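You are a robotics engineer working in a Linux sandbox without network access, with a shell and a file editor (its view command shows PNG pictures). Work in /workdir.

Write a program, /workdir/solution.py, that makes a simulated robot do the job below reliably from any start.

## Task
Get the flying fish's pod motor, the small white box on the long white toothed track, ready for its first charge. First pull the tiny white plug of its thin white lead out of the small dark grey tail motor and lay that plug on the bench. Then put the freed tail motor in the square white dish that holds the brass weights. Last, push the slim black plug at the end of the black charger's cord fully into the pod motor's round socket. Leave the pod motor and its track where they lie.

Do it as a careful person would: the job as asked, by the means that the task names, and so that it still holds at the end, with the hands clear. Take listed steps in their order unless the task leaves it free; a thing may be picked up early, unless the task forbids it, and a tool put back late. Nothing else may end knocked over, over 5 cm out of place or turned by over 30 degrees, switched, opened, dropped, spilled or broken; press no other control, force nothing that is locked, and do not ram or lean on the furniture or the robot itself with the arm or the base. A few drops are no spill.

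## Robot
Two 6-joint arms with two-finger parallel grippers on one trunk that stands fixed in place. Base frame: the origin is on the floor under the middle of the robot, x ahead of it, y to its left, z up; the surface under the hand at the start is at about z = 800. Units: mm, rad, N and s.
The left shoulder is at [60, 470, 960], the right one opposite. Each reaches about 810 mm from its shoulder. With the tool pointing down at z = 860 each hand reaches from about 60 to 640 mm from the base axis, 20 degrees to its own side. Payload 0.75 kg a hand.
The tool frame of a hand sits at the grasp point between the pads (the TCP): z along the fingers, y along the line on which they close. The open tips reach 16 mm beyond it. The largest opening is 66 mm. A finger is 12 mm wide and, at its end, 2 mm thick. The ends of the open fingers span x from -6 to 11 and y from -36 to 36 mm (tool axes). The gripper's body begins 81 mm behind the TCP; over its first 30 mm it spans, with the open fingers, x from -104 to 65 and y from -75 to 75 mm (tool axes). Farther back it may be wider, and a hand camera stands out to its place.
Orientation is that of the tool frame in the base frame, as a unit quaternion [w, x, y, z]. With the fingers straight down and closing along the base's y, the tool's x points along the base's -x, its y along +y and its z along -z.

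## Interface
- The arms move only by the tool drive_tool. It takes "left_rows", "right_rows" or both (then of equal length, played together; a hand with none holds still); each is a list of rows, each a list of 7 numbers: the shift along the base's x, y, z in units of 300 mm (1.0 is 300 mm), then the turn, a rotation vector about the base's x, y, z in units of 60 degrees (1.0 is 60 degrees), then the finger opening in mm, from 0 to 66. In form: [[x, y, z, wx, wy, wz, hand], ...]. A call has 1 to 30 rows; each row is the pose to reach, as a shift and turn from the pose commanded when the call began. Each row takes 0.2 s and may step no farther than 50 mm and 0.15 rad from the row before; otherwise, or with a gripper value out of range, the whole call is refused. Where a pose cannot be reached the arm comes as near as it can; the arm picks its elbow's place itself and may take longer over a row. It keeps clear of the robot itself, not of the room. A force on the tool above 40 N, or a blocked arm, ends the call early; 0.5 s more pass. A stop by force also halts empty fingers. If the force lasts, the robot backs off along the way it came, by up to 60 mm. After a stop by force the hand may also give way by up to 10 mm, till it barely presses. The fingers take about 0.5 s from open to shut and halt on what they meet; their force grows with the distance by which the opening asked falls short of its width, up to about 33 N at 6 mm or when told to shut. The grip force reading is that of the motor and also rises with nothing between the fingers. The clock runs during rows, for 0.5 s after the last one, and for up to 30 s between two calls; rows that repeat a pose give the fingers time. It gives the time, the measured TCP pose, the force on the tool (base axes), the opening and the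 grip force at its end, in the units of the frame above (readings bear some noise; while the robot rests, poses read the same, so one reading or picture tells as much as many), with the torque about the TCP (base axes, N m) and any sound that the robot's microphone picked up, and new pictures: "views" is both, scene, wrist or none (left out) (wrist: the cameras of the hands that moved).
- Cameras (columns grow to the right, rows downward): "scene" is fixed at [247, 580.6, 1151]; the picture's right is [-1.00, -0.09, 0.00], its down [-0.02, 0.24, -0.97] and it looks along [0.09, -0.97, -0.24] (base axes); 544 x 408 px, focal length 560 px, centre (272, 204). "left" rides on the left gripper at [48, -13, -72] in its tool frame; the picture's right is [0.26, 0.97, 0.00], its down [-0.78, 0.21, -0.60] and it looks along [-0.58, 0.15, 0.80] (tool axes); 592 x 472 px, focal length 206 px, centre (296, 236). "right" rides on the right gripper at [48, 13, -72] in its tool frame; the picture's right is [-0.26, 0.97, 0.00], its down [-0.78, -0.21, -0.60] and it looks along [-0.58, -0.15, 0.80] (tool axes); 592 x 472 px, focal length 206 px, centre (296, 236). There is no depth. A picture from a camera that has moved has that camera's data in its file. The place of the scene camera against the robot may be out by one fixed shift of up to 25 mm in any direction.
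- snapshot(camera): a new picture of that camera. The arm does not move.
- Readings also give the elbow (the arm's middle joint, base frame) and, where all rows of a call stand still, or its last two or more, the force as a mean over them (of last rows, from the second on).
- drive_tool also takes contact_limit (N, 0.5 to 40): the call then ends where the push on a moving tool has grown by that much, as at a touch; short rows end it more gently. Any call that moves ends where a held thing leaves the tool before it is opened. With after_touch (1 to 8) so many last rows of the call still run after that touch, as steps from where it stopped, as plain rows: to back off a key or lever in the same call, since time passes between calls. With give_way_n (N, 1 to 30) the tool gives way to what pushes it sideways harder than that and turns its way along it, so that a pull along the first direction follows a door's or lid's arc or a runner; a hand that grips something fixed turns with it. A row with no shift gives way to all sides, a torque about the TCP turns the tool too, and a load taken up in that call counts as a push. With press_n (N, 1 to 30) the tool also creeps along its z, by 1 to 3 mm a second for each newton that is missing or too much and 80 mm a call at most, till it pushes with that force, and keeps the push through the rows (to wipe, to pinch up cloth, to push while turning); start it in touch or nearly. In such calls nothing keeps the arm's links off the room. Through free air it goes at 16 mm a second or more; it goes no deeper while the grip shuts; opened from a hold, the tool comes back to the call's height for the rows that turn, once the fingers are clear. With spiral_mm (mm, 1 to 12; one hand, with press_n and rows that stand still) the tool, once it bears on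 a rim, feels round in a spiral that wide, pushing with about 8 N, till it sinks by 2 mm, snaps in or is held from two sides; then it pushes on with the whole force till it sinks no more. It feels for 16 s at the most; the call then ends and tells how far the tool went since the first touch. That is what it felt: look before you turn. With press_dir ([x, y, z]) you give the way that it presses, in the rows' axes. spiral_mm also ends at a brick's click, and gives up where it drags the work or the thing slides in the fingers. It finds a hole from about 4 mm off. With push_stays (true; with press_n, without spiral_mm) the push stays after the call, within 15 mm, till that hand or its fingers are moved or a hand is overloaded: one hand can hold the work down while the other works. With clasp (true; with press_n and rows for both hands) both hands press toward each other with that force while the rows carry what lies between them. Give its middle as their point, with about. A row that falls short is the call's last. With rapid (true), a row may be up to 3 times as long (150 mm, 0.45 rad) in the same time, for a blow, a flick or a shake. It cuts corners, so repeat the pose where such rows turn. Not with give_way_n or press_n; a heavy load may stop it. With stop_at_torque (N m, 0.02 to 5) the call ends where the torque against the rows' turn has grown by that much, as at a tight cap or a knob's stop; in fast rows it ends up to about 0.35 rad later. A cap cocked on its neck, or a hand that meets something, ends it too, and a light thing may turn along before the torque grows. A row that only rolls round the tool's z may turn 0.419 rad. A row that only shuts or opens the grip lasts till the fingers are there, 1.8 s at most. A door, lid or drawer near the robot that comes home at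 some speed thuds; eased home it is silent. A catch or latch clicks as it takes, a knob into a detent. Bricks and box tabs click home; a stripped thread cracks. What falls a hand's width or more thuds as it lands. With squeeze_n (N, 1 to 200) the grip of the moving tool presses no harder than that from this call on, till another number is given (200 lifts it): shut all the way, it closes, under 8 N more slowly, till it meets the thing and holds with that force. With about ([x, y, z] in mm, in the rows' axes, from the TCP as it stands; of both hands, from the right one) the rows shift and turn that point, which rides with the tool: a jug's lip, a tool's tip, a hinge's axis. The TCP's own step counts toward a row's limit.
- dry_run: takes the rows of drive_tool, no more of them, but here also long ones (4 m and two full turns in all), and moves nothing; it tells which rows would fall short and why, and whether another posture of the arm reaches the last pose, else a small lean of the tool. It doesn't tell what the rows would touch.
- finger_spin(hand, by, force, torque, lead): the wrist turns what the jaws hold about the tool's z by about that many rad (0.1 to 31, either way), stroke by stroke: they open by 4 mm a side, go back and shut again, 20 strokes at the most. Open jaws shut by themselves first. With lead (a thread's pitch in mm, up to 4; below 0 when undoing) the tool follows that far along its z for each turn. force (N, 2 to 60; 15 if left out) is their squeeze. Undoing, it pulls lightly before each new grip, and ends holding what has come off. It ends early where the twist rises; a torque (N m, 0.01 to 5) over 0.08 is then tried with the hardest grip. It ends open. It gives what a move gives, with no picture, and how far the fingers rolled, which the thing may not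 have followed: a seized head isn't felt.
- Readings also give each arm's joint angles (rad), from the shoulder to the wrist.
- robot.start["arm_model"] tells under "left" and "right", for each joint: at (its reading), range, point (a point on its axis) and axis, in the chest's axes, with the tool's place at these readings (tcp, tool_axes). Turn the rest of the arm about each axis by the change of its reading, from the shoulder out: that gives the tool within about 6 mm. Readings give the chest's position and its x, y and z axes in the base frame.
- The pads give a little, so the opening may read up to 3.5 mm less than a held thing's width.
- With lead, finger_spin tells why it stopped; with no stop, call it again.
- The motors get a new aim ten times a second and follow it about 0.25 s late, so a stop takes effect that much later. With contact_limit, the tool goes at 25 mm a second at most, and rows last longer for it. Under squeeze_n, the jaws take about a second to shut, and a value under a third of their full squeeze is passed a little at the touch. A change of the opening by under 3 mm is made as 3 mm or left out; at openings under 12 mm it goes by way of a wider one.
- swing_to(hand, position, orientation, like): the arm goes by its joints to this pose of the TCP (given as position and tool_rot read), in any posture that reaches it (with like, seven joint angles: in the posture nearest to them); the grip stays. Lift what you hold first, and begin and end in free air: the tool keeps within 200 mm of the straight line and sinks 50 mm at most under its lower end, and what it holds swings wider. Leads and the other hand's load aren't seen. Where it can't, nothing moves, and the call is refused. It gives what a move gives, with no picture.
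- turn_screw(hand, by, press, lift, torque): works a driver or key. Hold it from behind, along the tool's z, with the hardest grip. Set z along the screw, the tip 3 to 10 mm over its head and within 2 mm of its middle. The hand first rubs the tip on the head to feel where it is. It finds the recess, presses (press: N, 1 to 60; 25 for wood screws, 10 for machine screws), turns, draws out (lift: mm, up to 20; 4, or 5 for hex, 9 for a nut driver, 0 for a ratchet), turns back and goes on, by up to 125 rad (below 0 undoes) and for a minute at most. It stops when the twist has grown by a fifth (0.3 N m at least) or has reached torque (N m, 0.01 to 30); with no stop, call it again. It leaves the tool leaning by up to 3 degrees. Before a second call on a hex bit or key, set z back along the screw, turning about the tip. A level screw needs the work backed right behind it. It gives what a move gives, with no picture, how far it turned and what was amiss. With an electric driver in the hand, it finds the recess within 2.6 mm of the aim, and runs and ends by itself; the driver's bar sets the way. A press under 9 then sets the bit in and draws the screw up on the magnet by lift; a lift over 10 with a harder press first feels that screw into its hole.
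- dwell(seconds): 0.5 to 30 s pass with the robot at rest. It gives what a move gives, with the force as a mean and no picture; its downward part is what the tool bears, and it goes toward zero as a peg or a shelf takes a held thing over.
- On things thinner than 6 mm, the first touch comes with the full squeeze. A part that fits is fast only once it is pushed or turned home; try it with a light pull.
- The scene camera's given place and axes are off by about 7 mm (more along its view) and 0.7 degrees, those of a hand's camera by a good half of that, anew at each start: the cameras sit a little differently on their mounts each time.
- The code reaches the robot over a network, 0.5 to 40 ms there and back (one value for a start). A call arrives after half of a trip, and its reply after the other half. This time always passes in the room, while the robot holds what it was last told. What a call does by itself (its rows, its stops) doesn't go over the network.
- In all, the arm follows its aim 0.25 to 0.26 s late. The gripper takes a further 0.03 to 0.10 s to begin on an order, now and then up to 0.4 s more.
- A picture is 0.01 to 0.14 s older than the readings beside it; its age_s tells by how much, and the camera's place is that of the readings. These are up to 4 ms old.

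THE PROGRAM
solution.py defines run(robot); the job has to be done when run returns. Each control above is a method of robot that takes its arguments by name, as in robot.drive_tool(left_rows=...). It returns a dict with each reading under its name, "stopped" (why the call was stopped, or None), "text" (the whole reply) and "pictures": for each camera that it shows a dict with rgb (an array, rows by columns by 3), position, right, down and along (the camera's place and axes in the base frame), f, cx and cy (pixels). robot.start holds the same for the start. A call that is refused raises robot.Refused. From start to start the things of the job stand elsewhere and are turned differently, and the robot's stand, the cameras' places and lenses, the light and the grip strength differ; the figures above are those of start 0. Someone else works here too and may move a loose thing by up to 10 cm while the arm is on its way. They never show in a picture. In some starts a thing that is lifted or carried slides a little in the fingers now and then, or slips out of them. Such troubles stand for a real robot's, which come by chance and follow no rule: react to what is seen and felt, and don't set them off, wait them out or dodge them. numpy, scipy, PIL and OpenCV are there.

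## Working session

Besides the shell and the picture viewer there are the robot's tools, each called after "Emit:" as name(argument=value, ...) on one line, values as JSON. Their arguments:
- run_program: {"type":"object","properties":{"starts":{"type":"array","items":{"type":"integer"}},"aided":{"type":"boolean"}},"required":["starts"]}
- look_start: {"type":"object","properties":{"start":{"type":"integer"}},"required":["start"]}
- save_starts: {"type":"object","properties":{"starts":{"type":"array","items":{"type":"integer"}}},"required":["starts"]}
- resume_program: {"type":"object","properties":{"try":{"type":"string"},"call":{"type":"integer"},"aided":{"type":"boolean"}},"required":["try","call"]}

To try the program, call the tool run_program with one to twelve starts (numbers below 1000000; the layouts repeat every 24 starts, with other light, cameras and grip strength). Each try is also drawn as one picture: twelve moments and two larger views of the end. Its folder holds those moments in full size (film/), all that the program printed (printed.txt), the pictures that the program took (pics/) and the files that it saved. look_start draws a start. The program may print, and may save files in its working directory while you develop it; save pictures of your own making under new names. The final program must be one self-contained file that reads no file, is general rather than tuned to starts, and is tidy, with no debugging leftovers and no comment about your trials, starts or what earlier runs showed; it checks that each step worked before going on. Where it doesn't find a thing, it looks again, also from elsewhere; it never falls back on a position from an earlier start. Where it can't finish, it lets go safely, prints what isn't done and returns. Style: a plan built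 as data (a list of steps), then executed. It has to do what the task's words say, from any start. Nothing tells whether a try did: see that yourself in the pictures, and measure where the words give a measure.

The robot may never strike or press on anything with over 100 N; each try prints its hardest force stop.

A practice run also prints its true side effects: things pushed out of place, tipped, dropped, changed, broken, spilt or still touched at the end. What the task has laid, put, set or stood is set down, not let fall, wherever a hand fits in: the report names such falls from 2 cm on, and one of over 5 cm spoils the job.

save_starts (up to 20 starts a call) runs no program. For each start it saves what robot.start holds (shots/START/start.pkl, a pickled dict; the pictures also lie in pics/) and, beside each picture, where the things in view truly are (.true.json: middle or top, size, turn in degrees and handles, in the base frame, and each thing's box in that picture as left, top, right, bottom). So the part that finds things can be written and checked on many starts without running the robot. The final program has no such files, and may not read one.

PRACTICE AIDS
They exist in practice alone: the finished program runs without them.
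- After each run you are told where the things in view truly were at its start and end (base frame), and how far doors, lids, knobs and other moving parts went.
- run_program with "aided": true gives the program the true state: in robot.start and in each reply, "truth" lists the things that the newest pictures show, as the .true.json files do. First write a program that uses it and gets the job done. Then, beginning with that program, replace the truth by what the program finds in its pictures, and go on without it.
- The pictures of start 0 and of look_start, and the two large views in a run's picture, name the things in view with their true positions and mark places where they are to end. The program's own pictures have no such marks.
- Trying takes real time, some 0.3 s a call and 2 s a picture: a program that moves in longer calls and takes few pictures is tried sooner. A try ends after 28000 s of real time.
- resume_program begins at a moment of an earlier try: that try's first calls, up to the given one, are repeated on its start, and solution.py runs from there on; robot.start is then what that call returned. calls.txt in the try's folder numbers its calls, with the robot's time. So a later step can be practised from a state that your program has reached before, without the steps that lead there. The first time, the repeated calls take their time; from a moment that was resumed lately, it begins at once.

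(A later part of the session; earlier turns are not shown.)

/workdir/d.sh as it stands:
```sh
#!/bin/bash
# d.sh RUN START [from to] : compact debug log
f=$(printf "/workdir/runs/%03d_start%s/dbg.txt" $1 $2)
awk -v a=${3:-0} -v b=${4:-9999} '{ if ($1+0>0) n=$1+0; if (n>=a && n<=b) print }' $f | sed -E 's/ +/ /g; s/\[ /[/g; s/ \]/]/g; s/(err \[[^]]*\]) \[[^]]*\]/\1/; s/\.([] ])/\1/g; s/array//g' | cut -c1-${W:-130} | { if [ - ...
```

Emit:
run_program(starts=[0,1,3,6], aided=true)

```text
start 0: the program ran to its end; ended at 469 s after 255 calls; force stops 0; side effects: none; picture: runs/027_start0/film.png
truly, at the start (base frame, mm): tail motor middle [490.0, -130.0, 813.0], turned 0.0 degrees; parts dish middle [459.0, -18.0, 811.0], turned 95.0 degrees; charger plug middle [370.0, -261.0, 805.0], turned 0.0 degrees; pod motor middle [354.0, -24.0, 823.0], turned 0.0 degrees; toothed track middle [350.0, -25.0, 802.0], slid to -0.0 (shut -130.0, open 140.0); brass ballast weight middle [439.0, -20.0, 811.0], turned 95.0 degrees; brass ballast weight middle [457.0, 2.0, 811.0], turned 95.0 degrees; brass ballast weight middle [481.0, -36.0, 811.0], turned 95.0 degrees; rocker arm middle [490.0, -130.0, 840.0], turned to 0.0 degrees (shut 0.0, open 35.0); battery lid catch middle [493.0, 177.0, 832.0], slid to 0.0 (shut 0.0, open 7.0); charger cord middle [346.0, -399.0, 803.0]; battery lid middle [496.0, 210.0, 829.0], turned to -0.0 degrees (shut 0.0, open 105.0); dive key middle [536.0, 177.0, 829.0], slid to -0.0 (shut 0.0, open 2.0); tail lead middle [524.0, -117.0, 804.0]; climb key middle [559.0, 177.0, 829.0], slid to -0.0 (shut 0.0, open 2.0); remote control middle [530.0, 210.0, 814.0], turned -90.0 degrees
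truly, at the end (base frame, mm): tail motor middle [459.0, 9.0, 817.0], turned 96.0 degrees; parts dish middle [461.0, -16.0, 811.0], turned 95.0 degrees; charger plug middle [349.0, -62.0, 830.0], turned 1.0 degrees; pod motor middle [359.0, -24.0, 823.0], turned 1.0 degrees; charger cord middle [346.0, -355.0, 805.0]; pod power switch middle [352.0, -17.0, 843.0], slid to -0.0 (shut 0.0, open 6.0); remote control middle [530.0, 210.0, 814.0], turned -90.0 degrees; battery charger middle [509.0, -447.0, 815.0], turned -2.0 degrees; dive key middle [536.0, 177.0, 829.0], slid to -0.0 (shut 0.0, open 2.0); toothed track middle [355.0, -26.0, 802.0], slid to 0.0 (shut -130.0, open 140.0); climb key middle [559.0, 177.0, 829.0], slid to -0.0 (shut 0.0, open 2.0); tail lead middle [526.0, -112.0, 803.0]; brass ballast weight middle [441.0, -18.0, 811.0], turned 96.0 degrees; rocker arm middle [459.0, 9.0, 844.0], turned to -0.0 degrees (shut 0.0, open 35.0); brass ballast weight middle [483.0, -34.0, 811.0], turned 95.0 degrees; brass ballast weight middle [466.0, -19.0, 811.0], turned 95.0 degrees
truly, parts that move: toothed track slides from -130 (shut) to 140 (open) mm: -0 at the start, -0 to -0 on the way, 0 at the end; rocker arm turns from 0 (shut) to 35 (open) degrees: 0 at the start, 0 to 0 on the way, -0 at the end; battery lid catch slides from 0 (shut) to 7 (open) mm: 0 at the start, 0 to 0 on the way, 0 at the end; battery lid turns from 0 (shut) to 105 (open) degrees: -0 at the start, -0 to -0 on the way, -0 at the end; dive key slides from 0 (shut) to 2 (open) mm: -0 at the start, -0 to -0 on the way, -0 at the end; climb key slides from 0 (shut) to 2 (open) mm: -0 at the start, -0 to -0 on the way, -0 at the end; tail right key slides from 0 (shut) to 2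 (open) mm: -0 at the start, -0 to -0 on the way, -0 at the end; remote power switch slides from 0 (shut) to 8 (open) mm: 0 at the start, 0 to 0 on the way, 0 at the end
-1 Trouble INJECT 0 ['plug_50']
174 Trouble INJECT drop [ 338.2 -117.6  830. ]
176 Trouble on the way to push the charger's plug into the pod motor's socket: the charger plug has slipped out of the fingers
255 The job is done.

start 1: the program ran to its end; ended at 585 s after 309 calls; force stops 0; side effects: none; picture: runs/027_start1/film.png
truly, at the start (base frame, mm): tail motor middle [490.0, -80.0, 813.0], turned 0.0 degrees; parts dish middle [458.0, 76.0, 811.0], turned -76.0 degrees; charger plug middle [370.0, -211.0, 805.0], turned 0.0 degrees; pod motor middle [354.0, 26.0, 823.0], turned 0.0 degrees; toothed track middle [350.0, 25.0, 802.0], slid to -0.0 (shut -130.0, open 140.0); brass ballast weight middle [434.0, 91.0, 811.0], turned -76.0 degrees; brass ballast weight middle [463.0, 57.0, 811.0], turned -76.0 degrees; brass ballast weight middle [477.0, 81.0, 811.0], turned -76.0 degrees; rocker arm middle [490.0, -80.0, 840.0], turned to 0.0 degrees (shut 0.0, open 35.0); charger cord middle [346.0, -349.0, 803.0]; battery lid catch middle [493.0, 227.0, 832.0], slid to 0.0 (shut 0.0, open 7.0); battery lid middle [496.0, 260.0, 829.0], turned to -0.0 degrees (shut 0.0, open 105.0); dive key middle [536.0, 227.0, 829.0], slid to -0.0 (shut 0.0, open 2.0); tail lead middle [521.0, -62.0, 804.0]; climb key middle [559.0, 227.0, 829.0], slid to -0.0 (shut 0.0, open 2.0); remote control middle [530.0, 260.0, 814.0], turned -90.0 degrees
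truly, at the end (base frame, mm): tail motor middle [435.0, 71.0, 817.0], turned 14.0 degrees; parts dish middle [459.0, 76.0, 811.0], turned -76.0 degrees; charger plug middle [347.0, -10.0, 830.0], turned 0.0 degrees; pod motor middle [358.0, 27.0, 823.0], turned 0.0 degrees; charger cord middle [345.0, -304.0, 805.0]; battery lid middle [496.0, 260.0, 829.0], turned to -0.0 degrees (shut 0.0, open 105.0); battery lid catch middle [493.0, 227.0, 832.0], slid to 0.0 (shut 0.0, open 7.0); pod power switch middle [351.0, 34.0, 843.0], slid to 0.0 (shut 0.0, open 6.0); rocker arm middle [435.0, 71.0, 844.0], turned to 0.7 degrees (shut 0.0, open 35.0); battery charger middle [509.0, -397.0, 815.0], turned -2.0 degrees; dive key middle [536.0, 227.0, 829.0], slid to -0.0 (shut 0.0, open 2.0); remote control middle [530.0, 260.0, 814.0], turned -90.0 degrees; tail right key middle [548.0, 281.0, 829.0], slid to -0.0 (shut 0.0, open 2.0); tail left key middle [548.0, 303.0, 829.0], slid to -0.0 (shut 0.0, open 2.0); brass ballast weight middle [461.0, 94.0, 811.0], turned -76.0 degrees; climb key middle [559.0, 227.0, 829.0], slid to -0.0 (shut 0.0, open 2.0)
truly, parts that move: toothed track slides from -130 (shut) to 140 (open) mm: -0 at the start, -0 to -0 on the way, -0 at the end; rocker arm turns from 0 (shut) to 35 (open) degrees: 0 at the start, 0 to 0.9 on the way, 0.7 at the end; battery lid catch slides from 0 (shut) to 7 (open) mm: 0 at the start, 0 to 0 on the way, 0 at the end; battery lid turns from 0 (shut) to 105 (open) degrees: -0 at the start, -0 to -0 on the way, -0 at the end; dive key slides from 0 (shut) to 2 (open) mm: -0 at the start, -0 to -0 on the way, -0 at the end; climb key slides from 0 (shut) to 2 (open) mm: -0 at the start, -0 to -0 on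 the way, -0 at the end; tail right key slides from 0 (shut) to 2 (open) mm: -0 at the start, -0 to -0 on the way, -0 at the end; pod power switch slides from 0 (shut) to 6 (open) mm: 0 at the start, 0 to 0 on the way, 0 at the end
-1 Trouble INJECT 1 ['motor_mid', 'plug_14']
136 Trouble INJECT drop [454.3   7.6 850.9]
138 Trouble on the way to put the tail motor in the dish: the tail motor has slipped out of the fingers
225 Trouble INJECT drop [344.  -26.3 830.9]
227 Trouble on the way to push the charger's plug into the pod motor's socket: the charger plug has slipped out of the fingers
309 The job is done.

start 3: the program ran to its end; ended at 449 s after 264 calls; force stops 0; side effects: none; picture: runs/027_start3/film.png
truly, at the start (base frame, mm): tail motor middle [490.0, -130.0, 813.0], turned 0.0 degrees; parts dish middle [494.0, 79.0, 811.0], turned 80.0 degrees; charger plug middle [370.0, -261.0, 805.0], turned 0.0 degrees; pod motor middle [354.0, -24.0, 823.0], turned 0.0 degrees; pod power switch middle [347.0, -16.0, 843.0], slid to 0.0 (shut 0.0, open 6.0); toothed track middle [350.0, -25.0, 802.0], slid to -0.0 (shut -130.0, open 140.0); brass ballast weight middle [474.0, 83.0, 811.0], turned 80.0 degrees; rocker arm middle [490.0, -130.0, 840.0], turned to 0.0 degrees (shut 0.0, open 35.0); brass ballast weight middle [498.0, 99.0, 811.0], turned 80.0 degrees; brass ballast weight middle [510.0, 56.0, 811.0], turned 80.0 degrees; battery lid catch middle [493.0, 177.0, 832.0], slid to 0.0 (shut 0.0, open 7.0); charger cord middle [346.0, -399.0, 803.0]; battery lid middle [496.0, 210.0, 829.0], turned to -0.0 degrees (shut 0.0, open 105.0); dive key middle [536.0, 177.0, 829.0], slid to -0.0 (shut 0.0, open 2.0); tail lead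 middle [524.0, -111.0, 804.0]; climb key middle [559.0, 177.0, 829.0], slid to -0.0 (shut 0.0, open 2.0)
truly, at the end (base frame, mm): tail motor middle [469.0, 80.0, 817.0], turned -9.0 degrees; parts dish middle [495.0, 76.0, 811.0], turned 81.0 degrees; charger plug middle [352.0, -46.0, 829.0], turned -1.0 degrees; pod motor middle [363.0, -9.0, 823.0], turned -1.0 degrees; charger cord middle [348.0, -348.0, 805.0]; battery lid middle [496.0, 210.0, 829.0], turned to -0.0 degrees (shut 0.0, open 105.0); battery lid catch middle [493.0, 177.0, 832.0], slid to 0.0 (shut 0.0, open 7.0); rocker arm middle [469.0, 80.0, 844.0], turned to -0.0 degrees (shut 0.0, open 35.0); remote control middle [530.0, 210.0, 814.0], turned -90.0 degrees; dive key middle [536.0, 177.0, 829.0], slid to -0.0 (shut 0.0, open 2.0); pod power switch middle [356.0, -2.0, 843.0], slid to 0.0 (shut 0.0, open 6.0); battery charger middle [509.0, -447.0, 815.0], turned -2.0 degrees; climb key middle [559.0, 177.0, 829.0], slid to -0.0 (shut 0.0, open 2.0); toothed track middle [359.0, -10.0, 802.0], slid to -0.0 (shut -130.0, open 140.0); brass ballast weight middle [499.0, 96.0, 811.0], turned 80.0 degrees; brass ballast weight middle [497.0, 71.0, 811.0], turned 80.0 degrees
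truly, parts that move: pod power switch slides from 0 (shut) to 6 (open) mm: 0 at the start, 0 to 0 on the way, 0 at the end; toothed track slides from -130 (shut) to 140 (open) mm: -0 at the start, -0 to -0 on the way, -0 at the end; rocker arm turns from 0 (shut) to 35 (open) degrees: 0 at the start, 0 to 0 on the way, -0 at the end; battery lid catch slides from 0 (shut) to 7 (open) mm: 0 at the start, 0 to 0 on the way, 0 at the end; battery lid turns from 0 (shut) to 105 (open) degrees: -0 at the start, -0 to -0 on the way, -0 at the end; dive key slides from 0 (shut) to 2 (open) mm: -0 at the start, -0 to -0 on the way, -0 at the end; climb key slides from 0 (shut) to 2 (open) mm: -0 at the start, -0 to -0 on the way, -0 at the end; remote power switch slides from 0 (shut) to 8 (open) mm: 0 at the start, 0 to 0 on the way, 0 at the end
-1 Trouble INJECT 3 ['plug_mid']
164 Trouble INJECT drop [ 358.6 -189.8  820.8]
166 Trouble on the way to push the charger's plug into the pod motor's socket: the charger plug has slipped out of the fingers
188 Trouble on the way to push the charger's plug into the pod motor's socket: something is in the way of the right hand
264 The job is done.

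start 6: the program ran to its end; ended at 478 s after 286 calls; force stops 0; side effects: none; picture: runs/027_start6/film.png
truly, at the start (base frame, mm): tail motor middle [490.0, -130.0, 813.0], turned 0.0 degrees; parts dish middle [488.0, 77.0, 811.0], turned 174.0 degrees; charger plug middle [370.0, -261.0, 805.0], turned 0.0 degrees; pod motor middle [354.0, -24.0, 823.0], turned 0.0 degrees; toothed track middle [350.0, -25.0, 802.0], slid to -0.0 (shut -130.0, open 140.0); brass ballast weight middle [468.0, 79.0, 811.0], turned 174.0 degrees; brass ballast weight middle [486.0, 57.0, 811.0], turned 174.0 degrees; battery lid catch middle [493.0, 177.0, 832.0], slid to 0.0 (shut 0.0, open 7.0); brass ballast weight middle [510.0, 95.0, 811.0], turned 174.0 degrees; battery lid middle [496.0, 210.0, 829.0], turned to -0.0 degrees (shut 0.0, open 105.0); dive key middle [536.0, 177.0, 829.0], slid to -0.0 (shut 0.0, open 2.0); climb key middle [559.0, 177.0, 829.0], slid to -0.0 (shut 0.0, open 2.0); rocker arm middle [490.0, -130.0, 840.0], turned to 0.0 degrees (shut 0.0, open 35.0); remote control middle [530.0, 210.0, 814.0], turned -90.0 degrees; tail right key middle [548.0, 231.0, 829.0], slid to -0.0 (shut 0.0, open 2.0); tail left key middle [548.0, 253.0, 829.0], slid to -0.0 (shut 0.0, open 2.0)
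truly, at the end (base frame, mm): tail motor middle [463.0, 76.0, 817.0], turned -5.0 degrees; parts dish middle [487.0, 73.0, 811.0], turned 174.0 degrees; charger plug middle [349.0, -61.0, 830.0], turned 0.0 degrees; pod motor middle [359.0, -23.0, 823.0], turned 0.0 degrees; charger cord middle [346.0, -355.0, 805.0]; battery lid middle [496.0, 210.0, 829.0], turned to -0.0 degrees (shut 0.0, open 105.0); battery lid catch middle [493.0, 177.0, 832.0], slid to 0.0 (shut 0.0, open 7.0); pod power switch middle [352.0, -16.0, 843.0], slid to -0.0 (shut 0.0, open 6.0); rocker arm middle [463.0, 76.0, 844.0], turned to 0.0 degrees (shut 0.0, open 35.0); remote control middle [530.0, 210.0, 814.0], turned -90.0 degrees; dive key middle [536.0, 177.0, 829.0], slid to -0.0 (shut 0.0, open 2.0); toothed track middle [355.0, -25.0, 802.0], slid to -0.0 (shut -130.0, open 140.0); climb key middle [559.0, 177.0, 829.0], slid to -0.0 (shut 0.0, open 2.0); brass ballast weight middle [491.0, 77.0, 811.0], turned 174.0 degrees; brass ballast weight middle [511.0, 91.0, 811.0], turned 174.0 degrees; tail lead middle [524.0, -103.0, 803.0]
truly, parts that move: toothed track slides from -130 (shut) to 140 (open) mm: -0 at the start, -0 to -0 on the way, -0 at the end; battery lid catch slides from 0 (shut) to 7 (open) mm: 0 at the start, 0 to 0 on the way, 0 at the end; battery lid turns from 0 (shut) to 105 (open) degrees: -0 at the start, -0 to -0 on the way, -0 at the end; dive key slides from 0 (shut) to 2 (open) mm: -0 at the start, -0 to -0 on the way, -0 at the end; climb key slides from 0 (shut) to 2 (open) mm: -0 at the start, -0 to -0 on the way, -0 at the end; rocker arm turns from 0 (shut) to 35 (open) degrees: 0 at the start, 0 to 0 on the way, 0 at the end; tail right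 key slides from 0 (shut) to 2 (open) mm: -0 at the start, -0 to -0 on the way, -0 at the end; tail left key slides from 0 (shut) to 2 (open) mm: -0 at the start, -0 to -0 on the way, -0 at the end
-1 Trouble INJECT 6 ['mv_dish2']
110 Trouble INJECT moved dish
129 Trouble on the way to put the tail motor in the dish: the dish is not to be seen
286 The job is done.
```

```bash
cd /workdir; ls; wc -l src/*.py; cat build.sh mk.sh ins.sh
```

```text
an1.py
an2.py
body.py
build.sh
c1.py
c2.py
c3.py
c4.py
c5.py
calib.py
cand.pkl
cf.py
core.py
d.sh
dbg.py
dbgv.py
e1.py
e2.py
e3.py
e4.py
e5.py
exp.py
exp2.py
exp_f.py
faults.py
fit5.pkl
fit5.py
fit_dish.py
geo.py
hits.py
ins.sh
lag1.py
lag2.py
lag3.py
lag4.py
lib0.py
lib1.py
mk.sh
mkf.py
models0.py
mont.py
mount0.pkl
mounts.pkl
mounts_new.pkl
pics
plugcands.pkl
plugcands2.pkl
q1.py
replay.py
runs
sh.py
shots
show0.py
solution.py
src
src_bak6
src_bak7
start0
sub.py
summ.py
summ2.py
t1.py
t10.py
t11.py
t12.py
t13.py
t14.py
t15.py
t16.py
t17.py
t18.pkl
t18.py
t19.pkl
t19.py
t2.py
t20.py
t21.py
t3.py
t4.py
t5.py
t6.py
t7.py
t8.py
t9.py
tw.py
v
views0.pkl
views1.pkl
views2.pkl
views3.pkl
views4.pkl
zm.py
zp.py
zs.py
  106 src/a_geometry.py
  149 src/b_shapes.py
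  194 src/c_vision.py
  176 src/d_arm.py
  202 src/e_world.py
  132 src/f_plan.py
  271 src/g_worker.py
  346 src/h_steps.py
 1576 total
#!/bin/bash
cd /workdir; cat src/[a-y]_*.py > core.py
#!/bin/bash
cd /workdir; ./build.sh; cat core.py dbg.py ${1:-exp.py} > solution.py; python3 -c "import solution"
#!/bin/bash
# ins.sh RUN : insertion summary
for d in runs/$(printf %03d $1)_start*; do s=${d##*start}; echo -n "S$s "; Q=1 W=90 ./d.sh $1 $s | sed -n '/== enter_socket/,$p' | grep -E 'REL|==|snap|Trouble' | awk '/REL/{gsub(/ REL /,"");sub(/\] \[.*/,"]");last=$0;n++;next} /== (push|enter_socket|check_connection|clear_hands) /{if(n)printf "%dx%s ",n,last;n=0;printf "<%s> ",substr($2,1,5);next} /snap/{printf "SNAP "} /Trouble/{printf "TROUBLE "}' | cut -c1-300; echo; done | grep .
```

```bash
cd /workdir; ./build.sh; sed -n 1,520p core.py
```

```text
"""Unplug the tail motor, put it in the dish and plug the charger into the pod motor.

The hand cameras match small solid models to the edges in their pictures. A Kalman filter turns
these matches into the poses of the things and into the errors of the arms' joint readings.
Lengths are in mm and angles in rad; a pose is a 4 x 4 matrix, a twist is (turn, shift).
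"""
import collections
import contextlib
import itertools

import cv2
import numpy as np
from numpy.lib.stride_tricks import sliding_window_view
from numpy.linalg import inv, norm
from scipy.ndimage import map_coordinates
from scipy.spatial import ConvexHull
from scipy.spatial.transform import Rotation

BENCH = 800.0
DEG = np.pi / 180
UP = np.array([0.0, 0.0, 1.0])


class Trouble(Exception):
    """A step did not work out."""


class Stopped(Trouble):
    """The robot has ended a move early."""


class Blocked(Trouble):
    """A hand has come up against something."""


class Lost(Trouble):
    """A thing is not to be seen."""

    def __init__(self, thing):
        super().__init__(f"the {thing.name} is not to be seen")
        self.thing = thing


# ---------------------------------------------------------------- geometry

def pose(turn=(0, 0, 0), at=(0, 0, 0)):
    """Poses from rotation vectors and places; leading axes broadcast."""
    turn, at = np.broadcast_arrays(np.asarray(turn, float), np.asarray(at, float))
    result = np.zeros(turn.shape[:-1] + (4, 4))
    rotations = Rotation.from_rotvec(turn.reshape(-1, 3).copy()).as_matrix()
    result[..., :3, :3] = rotations.reshape(turn.shape + (3,))
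    result[..., :3, 3] = at
    result[..., 3, 3] = 1
    return result


def shift(x=0.0, y=0.0, z=0.0):
    return pose(at=(x, y, z))


def upright(x, y, z, yaw):
    x, y, z, yaw = np.broadcast_arrays(x, y, z, yaw)
    return pose(yaw[..., None] * UP, np.stack([x, y, z], -1))


def place(poses):
    return poses[..., :3, 3]


def yaw_of(poses):
    return np.arctan2(poses[..., 1, 0], poses[..., 0, 0])


def level(at, z):
    return upright(*place(at)[:2], z, yaw_of(at))


def turn_of(poses):
    rotations = Rotation.from_matrix(poses[..., :3, :3].reshape(-1, 3, 3))
    return rotations.as_rotvec().reshape(poses.shape[:-2] + (3,))


def twist_of(poses):
    return np.concatenate([turn_of(poses), place(poses)], -1)


def nudged(poses, twist):
    return poses @ pose(twist[..., :3], twist[..., 3:])


def apply(poses, points):
    return np.asarray(points) @ np.swapaxes(poses[..., :3, :3], -1, -2) + place(poses)[..., None, :]


def wrap(angle):
    return (angle + np.pi) % (2 * np.pi) - np.pi


def spread(turns, shifts):
    """Covariance of a twist from deviations in degrees and mm."""
    return np.diag(np.r_[np.ones(3) * turns * DEG, np.ones(3) * shifts] ** 2)


def grid(*axes):
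    return [values.ravel() for values in np.meshgrid(*axes, indexing="ij")]


# ---------------------------------------------------------------- shapes

DARK, PLAIN, BRIGHT, UNSEEN = -1, 0, 1, None


def box(xs, ys, zs, rounding=0.0):
    signs = np.array(list(itertools.product((-1, 1), repeat=3)))
    corners = np.array(list(itertools.product(xs, ys, zs)), float)
    if not rounding:
        return corners
    fan = (signs[1:] + 1) / norm(signs[1:] + 1, axis=1)[:, None]
    return (corners[:, None] + rounding * signs[:, None] * (fan - 1)).reshape(-1, 3)


def rod(axis, centre, ends, radii, sides=20):
    angles = np.arange(sides) * 2 * np.pi / sides
    circle = np.c_[np.cos(angles), np.sin(angles)]
    return np.vstack([np.insert(centre + radius * circle, axis, end, axis=1)
                      for end, radius in zip(ends, np.ones(2) * radii)])


def rounded_sheet(half, radius, height):
    arc = np.linspace(0, np.pi / 2, 5)
    corner = np.c_[half - radius * (1 - np.cos(arc)), half - radius * (1 - np.sin(arc)), [height] * 5]
    return np.vstack([corner * (x, y, z) for x in (1, -1) for y in (1, -1) for z in (1, 0.999)])


def about(half):
    return -half, half


class Shape:
    """Convex parts, each with its tone against its surroundings, sampled along their edges.

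    A slim thing has few edges across its length; they count crosswise times as much as the others.
    """

    def __init__(self, parts, step=1.5, creases=True, keep=None, crosswise=1.0):
        self.parts = [points for points, _ in parts]
        self.faces, rows = [], []
        for index, (points, tone) in enumerate(parts):
            hull = ConvexHull(points)
            normals = hull.equations[:, :3]
            self.faces.append(np.unique(hull.equations.round(4), axis=0))
            for face, corner in itertools.product(range(len(normals)), range(3)):
                other = hull.neighbors[face, corner]
                if tone is UNSEEN or other < face or normals[face] @ normals[other] > 0.9995:
                    continue
                start, end = points[np.delete(hull.simplices[face], corner)]
                count = max(1, round(norm(end - start) / step))
                for share in (np.arange(count) + 0.5) / count:
                    rows.append([*start + share * (end - start), *(end - start) / count,
                                 *normals[face], *normals[other], index, tone])
        rows = np.array([row for row in rows if keep is None or keep(*row[:3])])
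        self.point, self.along, self.side_a, self.side_b = np.split(rows[:, :12], 4, axis=1)
        self.part, self.tone = rows[:, 12:].astype(int).T
        self.crease = creases & (np.sum(self.side_a * self.side_b, 1) < 0.6)
        self.middle = self.point.mean(0)
        lengthwise = np.abs(self.along[:, 1]) > 0.8 * norm(self.along, axis=1)
        self.importance = np.where(lengthwise, 1, crosswise) / np.sqrt(crosswise)

    def reversed(self, at):
        """The pose turned end for end about the middle of the first part."""
        middle = self.parts[0].mean(0)
        return at @ shift(*middle) @ pose(np.pi * UP) @ shift(*-middle)

    def edges_seen(self, eye):
        """Indices of the edge samples that show from this point, and which of them are outlines."""
        sight = self.point - eye
        reach = norm(sight, axis=1)
        facing_a, facing_b = (-np.sum(sight * side, 1) / reach for side in (self.side_a, self.side_b))
        outline = facing_a * facing_b < 0
        seen = np.flatnonzero(outline | self.crease & (np.minimum(facing_a, facing_b) > 0.1))
        for index, faces in enumerate(self.faces):
            rate = sight[seen] @ faces[:, :3].T + 1e-9
            cut = -(faces[:, :3] @ eye + faces[:, 3] + 0.05) / rate
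            enters = np.where(rate < 0, cut, -np.inf).max(1)
            leaves = np.where(rate > 0, cut, np.inf).min(1)
            seen = seen[(enters >= np.minimum(leaves, 1)) | (self.part[seen] == index)]
        return seen, outline[seen]


# Each thing's frame lies on the surface under it, with y along its length.
CAN_HEIGHT, GEARBOX_WIDTH, MOTOR_FOOT = 16.5, 21.6, (16.0, 38.0)
MOTOR_PARTS = [
    (box(about(GEARBOX_WIDTH / 2), about(13.85), (4.4, 26), 3.2), PLAIN),
    (box(about(10.6), about(16.9), (2, 4.4)), PLAIN),
    (box(about(16), (-38, -12.8), (0, 2)), PLAIN),
    (box(about(16), (12.8, 38), (0, 2)), PLAIN),
    (rod(1, (0, CAN_HEIGHT), (-28.5, -13.85), 4.3), PLAIN),
    (rod(1, (0, CAN_HEIGHT), (-33.9, -28.5), 6.35), PLAIN),
    (box(about(3.4), about(5.6), (26, 42.2)), PLAIN),
    (box(about(2.8), about(40.1), (42.2, 44.6)), PLAIN),
    (rod(2, (0, 36.7), (44.6, 58.4), 1.7, 8), PLAIN),
    (rod(2, (0, -36.7), (44.6, 58.4), 1.7, 8), PLAIN)]
LEAD_PLUG_PARTS = [
    (box(about(3.1), (-42.3, -33.9), (14.7, 18.3)), BRIGHT),
    (box(about(3.6), (-43.5, -42.2), (14.3, 18.7)), BRIGHT)]

SOCKET = np.array([-6.7, -24.8, 28.7])
POD_PARTS = [
    (box((-15.2, 14.6), (SOCKET[1], 20.7), (19.5, 38.4)), BRIGHT),
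    (box((-15.2, 14.6), (-18, 20.7), (6, 19.5)), UNSEEN),
    (box(about(12), about(27), (2, 13)), UNSEEN),
    (rod(1, SOCKET[::2], SOCKET[1] + np.array([-0.1, 0]), 3.2), DARK),
    (box((-5.5, -0.9), (6.6, 9.9), (38.4, 44.2)), DARK),
    (box(about(11.1), about(170), (0, 0.3)), BRIGHT)]

PLUG_RADIUS, PLUG_SHOULDER, PLUG_TIP = 4.5, 11.7, 20.7
PLUG_PARTS = [
    (rod(1, (0, PLUG_RADIUS), (-9.1, PLUG_SHOULDER), PLUG_RADIUS), DARK),
    (rod(1, (0, PLUG_RADIUS), (PLUG_SHOULDER, PLUG_TIP), 1.4), BRIGHT),
    (rod(1, (0, PLUG_RADIUS), (-18.8, -9.1), (3.3, 4.25)), DARK)]

DISH_FLOOR, DISH_RIM, DISH_INSIDE = 4.0, 22.0, 45.5
DISH_PARTS = [(rounded_sheet(50, 10.8, DISH_RIM), BRIGHT), (rounded_sheet(47, 8, DISH_RIM), DARK)]
WEIGHT_RADIUS, WEIGHT_HEIGHT = 5.5, 14.0


def on_pod_outline(x, y, z):
    """Leaves out the cut ends of the track and the seam between the two halves of the box."""
    return abs(y) < 169 and not (abs(z - 19.5) < 0.1 and y > -20)


SHAPES = {
    "plugged motor": Shape(MOTOR_PARTS + LEAD_PLUG_PARTS, crosswise=6),
    "motor": Shape(MOTOR_PARTS, crosswise=6),
    "pod": Shape(POD_PARTS, keep=on_pod_outline),
    "plug": Shape(PLUG_PARTS, step=1.0),
    "held plug": Shape([*PLUG_PARTS[::2], (PLUG_PARTS[1][0], PLAIN)], step=1.0),
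    "seated plug": Shape(PLUG_PARTS[::2], step=1.0),
    "dish": Shape(DISH_PARTS, step=2.5, creases=False)}

# The hand in its tool frame; a finger's y counts outward from its pad.
TIP = np.array([3.8, 0.0, 15.0])
FINGER_END = np.vstack([box((-1.15, 8.8), (0, 1.6), [15]), box((-16.75, 18.05), (4.15, 20.8), [-30])])
KNUCKLE = np.vstack([box((-17, 23), (4, 24), (-27, -30)), box(about(30), (4, 34), (-56, -81))])
HAND_BODY = [box(about(22), about(75), (-81, -112)), box((43, 67), about(30), (-65, -89)),
             box((-108, -22), about(24), (-108, -150)), box(about(36), about(36), (-112, -200))]


def pair(points, opening):
    return [(points + (0, opening / 2, 0)) * (1, side, 1) for side in (1, -1)]


def hand_parts(opening):
    return pair(FINGER_END, opening) + pair(KNUCKLE, opening) + HAND_BODY


# ---------------------------------------------------------------- pictures

def sample(image, pixels):
    return map_coordinates(image, [pixels[..., 1], pixels[..., 0]], order=1)


class View:
    """One picture of a hand camera. Poses given to it are in the camera's frame."""

    DIRECTIONS = 16
    BORDER = 64

    def __init__(self, picture):
        self.rgb = picture["rgb"].astype(np.float32)
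        self.focal = picture["f"]
        self.centre = np.array([picture["cx"], picture["cy"]]) - 0.5
        self.grey = self.rgb.mean(2)
        self.fine = self.slopes(0.8)
        self.coarse = self.direction_maps()
        self.cover([])

    def slopes(self, blur):
        """Gradients of brightness and of tint, relative to the brightness around."""
        around = 2 * (cv2.GaussianBlur(self.grey, (0, 0), 6) + 15)
        tint = self.rgb @ np.float32([1.5, -0.9, -0.6])
        layers = cv2.GaussianBlur(self.grey, (0, 0), blur), cv2.GaussianBlur(tint, (0, 0), blur + 0.4)
        return [cv2.Sobel(layer, -1, dx, 1 - dx, ksize=1) / around for layer in layers for dx in (1, 0)]

    @staticmethod
    def strength(slopes, normal, tone):
        """How clearly an edge with this outward normal and tone shows in these gradients."""
        parts = []
        for dx, dy in (slopes[:2], slopes[2:]):
            across = dx * normal[..., 0] + dy * normal[..., 1]
            parts.append(across * across * across / (dx * dx + dy * dy + 1e-9))
        return np.where(tone == PLAIN, np.sqrt(parts[0] ** 2 + parts[1] ** 2), np.maximum(-tone * parts[0], 0))

    def direction_maps(self):
        """Widened edge strength for each direction: first for toned edges, then for plain ones."""
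        slopes, maps = self.slopes(1.0), []
        for tone, full in ((BRIGHT, 0.12), (PLAIN, 0.05)):
            layers = []
            for angle in np.arange(self.DIRECTIONS) * 2 * np.pi / self.DIRECTIONS:
                found = self.strength(slopes, np.float32([np.cos(angle), np.sin(angle)]), tone)
                found = cv2.dilate(np.minimum(found / full, 1), np.ones((2, 2)), anchor=(0, 0))
                layers.append(cv2.filter2D(found, -1, np.full((2, 2), 0.25), anchor=(1, 1)))
            maps += list(layers - 0.7 * cv2.blur(np.mean(layers, 0), (5, 5)))
        maps = 100 * np.array(maps)
        maps[self.DIRECTIONS:, self.white_areas()] = 0
        return maps.astype(np.int8)

    def white_areas(self):
        """Broad bright patches and their borders, whose many edges would pass for any plain shape."""
        bright = cv2.medianBlur(self.grey.astype(np.uint8), 7) > 1.7 * np.median(self.grey[:160])
        return cv2.dilate(bright.astype(np.uint8), np.ones((7, 7))) > 0

    def project(self, points):
        return points[..., :2] / np.maximum(points[..., 2:], 3) * self.focal + self.centre

    def ray(self, pixels):
        return np.insert((pixels - self.centre) / self.focal, 2, 1, axis=-1)

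    def cover(self, parts):
        """Marks what these convex parts hide."""
        free = np.zeros(self.grey.shape, np.uint8)
        free[1:-1, 1:-1] = 1
        for points in parts:
            if points[:, 2].max() > 3:
                cv2.fillConvexPoly(free, cv2.convexHull(self.project(points).round().astype(np.int32)), 0)
        self.free = cv2.erode(free, np.ones((5, 5))).astype(np.float32)
        self.padded = None

    def edges(self, shape, at):
        """The shape's edge samples: points, pixels, outward normals, tones and weights."""
        seen, outline = shape.edges_seen(place(inv(at)))
        points = apply(at, shape.point[seen])
        pixels = self.project(points)
        run = self.project(apply(at, shape.point[seen] + shape.along[seen])) - pixels
        length = norm(run, axis=1) + 1e-9
        outward = self.project(points + (shape.side_a + shape.side_b)[seen] @ at[:3, :3].T / 10) - pixels
        normals = run[:, ::-1] * (1, -1) / length[:, None]
        normals *= np.sign(np.sum(normals * outward, 1))[:, None]
        weights = np.minimum(length, 3) * shape.importance[seen] * (points[:, 2] > 20)
        return shape.point[seen], pixels, normals, shape.tone[seen] * outline, weights

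    def pixel_rates(self, at, points):
        """How the pixels of these points of a thing move with a twist of the thing."""
        there = apply(at, points)
        rates = np.concatenate([np.tile(np.eye(2), (len(there), 1, 1)),
                                -(there[:, :2] / there[:, 2:])[..., None]], 2)
        rates = rates * (self.focal / there[:, 2, None, None]) @ at[:3, :3]
        return np.concatenate([np.cross(points[:, None], rates), rates], 2)

    def slide(self, shape, at, window):
        """Scores of the shape's central edges for all shifts of up to window pixels."""
        points, pixels, normals, tones, weights = self.edges(shape, at)
        spots = pixels.round().astype(int) + self.BORDER - window
        limit = np.array(self.grey.shape[::-1]) + 2 * (self.BORDER - window)
        weights = weights * (norm(points, axis=1) < 70)
        usable = weights * np.all((spots >= 0) & (spots < limit), 1)
        if usable.sum() < 20:
            return np.zeros((2 * window + 1,) * 2)
        if self.padded is None:
            self.padded = np.pad(self.coarse * (self.free > 0), [(0, 0)] + [(self.BORDER,) * 2] * 2)
        picks = np.searchsorted(np.cumsum(usable), np.linspace(0.002, 0.998, 150) * usable.sum())
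        angles = np.arctan2(normals[:, 1], normals[:, 0]) + np.pi * (tones == DARK)
        layers = np.round(angles * self.DIRECTIONS / (2 * np.pi)).astype(int) % self.DIRECTIONS
        layers += self.DIRECTIONS * (tones == PLAIN)
        windows = sliding_window_view(self.padded, (2 * window + 1,) * 2, axis=(1, 2))
        total = windows[layers[picks], spots[picks, 1], spots[picks, 0]].sum(0, dtype=np.int16)
        return total * (usable.sum() / weights.sum() / (100 * len(picks)))

    def nearest_edges(self, pixels, normals, tones, radius):
        """For each sample, the distance along its normal to the best edge, and that edge's strength."""
        steps = np.arange(-radius - 0.5, radius + 0.6, 0.5)
        line = pixels[:, None] + steps[:, None] * normals[:, None]
        found = self.strength([sample(s, line) for s in self.fine], normals[:, None], tones[:, None])
        before, middle, after = found[:, :-2], found[:, 1:-1], found[:, 2:]
        merit = np.minimum(middle, 0.06 + 0.15 * middle) * np.exp(-(steps[1:-1] / radius) ** 2)
        merit *= (middle >= before) & (middle > after)
        best = np.arange(len(pixels)), merit.argmax(1)
        bend = np.minimum(before[best] - 2 * middle[best] + after[best], -1e-9)
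        distance = steps[best[1] + 1] + np.clip((before[best] - after[best]) / bend / 4, -0.5, 0.5)
        return distance, middle[best] * (merit[best] > 0)

    def refine(self, shape, at, guess, doubt):
        """Draws the shape onto the edges; gives a Match, or None if too little of it shows."""
        for radius in (5, 4, 3, 2.5, 2, 1.5, 1.5):
            edges = self.edges(shape, at)
            shows = (sample(self.free, edges[1]) > 0.99) & (edges[4] > 0)
            points, pixels, normals, tones, weights = (values[shows] for values in edges)
            if weights.sum() < 25:
                return None
            distance, strength = self.nearest_edges(pixels, normals, tones, radius)
            clear = np.minimum(strength / np.where(tones == PLAIN, 0.04, 0.08), 1)
            rates = np.einsum("pi,pij->pj", normals, self.pixel_rates(at, points))
            pull, step = inv(doubt) @ twist_of(inv(at) @ guess), np.zeros(6)
            for _ in range(3):
                trust = 0.3 * weights * clear / (1 + (3 * (distance - rates @ step) / radius) ** 2)
                information = rates.T * trust @ rates
                step = np.linalg.solve(information + inv(doubt), rates.T * trust @ distance + pull)
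            at = nudged(at, step)
        hit = weights * clear * np.exp(-(distance - rates @ step) ** 2)
        central = norm(edges[0], axis=1) < 70
        off = twist_of(inv(guess) @ at)
        return Match(at, information, hit[central[shows]].sum(), weights[central[shows]].sum(),
                     edges[4][central].sum(), off @ inv(doubt) @ off)

    def share_shown(self, shape, at):
        points, pixels, _, _, weights = self.edges(shape, at)
        weights = weights * (norm(points, axis=1) < 70)
        return weights @ sample(self.free, pixels) / max(weights.sum(), 1)

    def candidates(self, shape, trials, doubt):
        """The trial poses, each slid to where it fits best within this covariance; best first."""
        ranked = []
        for at in trials:
            rates = self.pixel_rates(at, shape.middle[None])[0]
            scatter = rates @ doubt @ rates.T + 4 * np.eye(2)
            window = int(min(3.5 * np.sqrt(scatter.diagonal().max()), 40))
            scores = self.slide(shape, at, window)
            best = np.array(np.unravel_index(scores.argmax(), scores.shape))[::-1] - window
            ranked.append((scores.max(), nudged(at, doubt @ rates.T @ inv(scatter) @ best)))
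        return [at for score, at in sorted(ranked, key=lambda entry: -entry[0]) if score > 0]

    def match(self, shape, guess, doubt, thorough=True):
        """The best Match around a guess of this covariance, or None.

        A thorough search starts again along the directions that the edges leave open.
        """
        random = np.random.default_rng(0)
        draws = random.multivariate_normal(np.zeros(6), 1.5 * doubt, 40)
        starts = [guess] + self.candidates(shape, [guess, *nudged(guess, draws)], doubt)[:3]
        best = best_of(self.refine(shape, at, guess, doubt) for at in starts)
        for _ in range(2 if best and thorough else 0):
            draws = random.multivariate_normal(np.zeros(6), inv(inv(2 * doubt) + best.information / 30), 5)
            best = best_of([best, *(self.refine(shape, at, guess, doubt) for at in nudged(best.at, draws))])
        return best


class Match:
    """A shape's pose in a camera's frame, with the share of its visible edges that were found."""

    def __init__(self, at, information, found, visible, whole, surprise):
        self.at, self.information, self.surprise = at, information, surprise
        self.quality = found / max(visible, 1)
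        self.shown = visible / max(whole, 1)
        self.merit = (self.quality - 0.25) * np.sqrt(self.shown) - 0.003 * surprise


def best_of(matches):
    return max(filter(None, matches), key=lambda match: match.merit, default=None)


# ---------------------------------------------------------------- arms

JOINTS = [0, 1, 3, 4, 5, 6]
WRIST_REACH = 595.0
DEAD_BAND = np.array([3, 18, 8, 3, 5, 3]) * 1e-3


def aim(tip, heading, lean):
    """Tool poses with the fingertips at tip, the camera facing heading and the fingers slanting that way."""
    slant = pose(-np.asarray(lean)[..., None] * np.array([0, 1, 0])) @ pose((np.pi, 0, 0))
    return upright(*np.moveaxis(np.asarray(tip, float), -1, 0), heading) @ slant @ shift(*-TIP)


def tip_of(tools):
    return apply(tools, [TIP])[..., 0, :]


def camera_pose(picture):
    axes = np.transpose([picture[name] for name in ("right", "down", "along")])
    return pose(Rotation.from_matrix(axes).as_rotvec(), picture["position"])


class Arm:
    """Kinematics and readings of one arm, and the estimated errors of its joints and camera."""

    def __init__(self, side, start):
        self.side = side
        model = start["arm_model"][side]
        chest = pose(Rotation.from_matrix(np.transpose(start["chest axes"])).as_rotvec(),
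                     start["chest position"])
        self.rest = np.array(model["at"])[JOINTS]
        self.limits = np.array(model["range"])[JOINTS]
        self.points = apply(chest, model["point"])[JOINTS]
        self.axes = np.array(model["axis"])[JOINTS] @ chest[:3, :3].T
        self.axes /= norm(self.axes, axis=1)[:, None]
        self.rest_tool = chest @ pose(Rotation.from_matrix(np.transpose(model["tool_axes"])).as_rotvec(),
                                      model["tcp"])
        self.shoulder = self.points[1]
        self.wrist_length = (place(self.rest_tool) - self.points[4]) @ self.rest_tool[:3, 2]
        self.read(start)
        self.offsets = np.zeros(6)
        self.command, self.lead, self.way = self.joints, np.zeros(6), np.zeros(6)
        self.band = np.array([-DEAD_BAND, DEAD_BAND])
        self.asked_opening = min(self.opening, 66.0)
        self.mount = inv(self.reading) @ camera_pose(start["pictures"][side])
        self.mount_quality = 0.8

    def read(self, reply):
        w, x, y, z = reply[self.side + "_tool_rot"]
        self.reading = pose(Rotation.from_quat([x, y, z, w]).as_rotvec(), reply[self.side + "_position"])
        self.joints = self.inverse(self.reading, np.array(reply[self.side + "_joint angles"])[JOINTS])
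        self.opening = reply[self.side + "_grip_width"]
        self.force = np.array(reply[self.side + "_wrist_force"])

    @property
    def tool(self):
        return self.forward(self.joints + self.offsets)[0]

    @property
    def camera(self):
        return self.tool @ self.mount

    def forward(self, joints):
        """The tool's pose, and the joints' axes and points on them."""
        chain, axes, points = np.eye(4), [], []
        for index, (axis, point) in enumerate(zip(self.axes, self.points)):
            turn = pose((joints - self.rest)[..., index, None] * axis)
            turn[..., :3, 3] = point - turn[..., :3, :3] @ point
            chain = chain @ turn
            axes.append(chain[..., :3, :3] @ axis)
```

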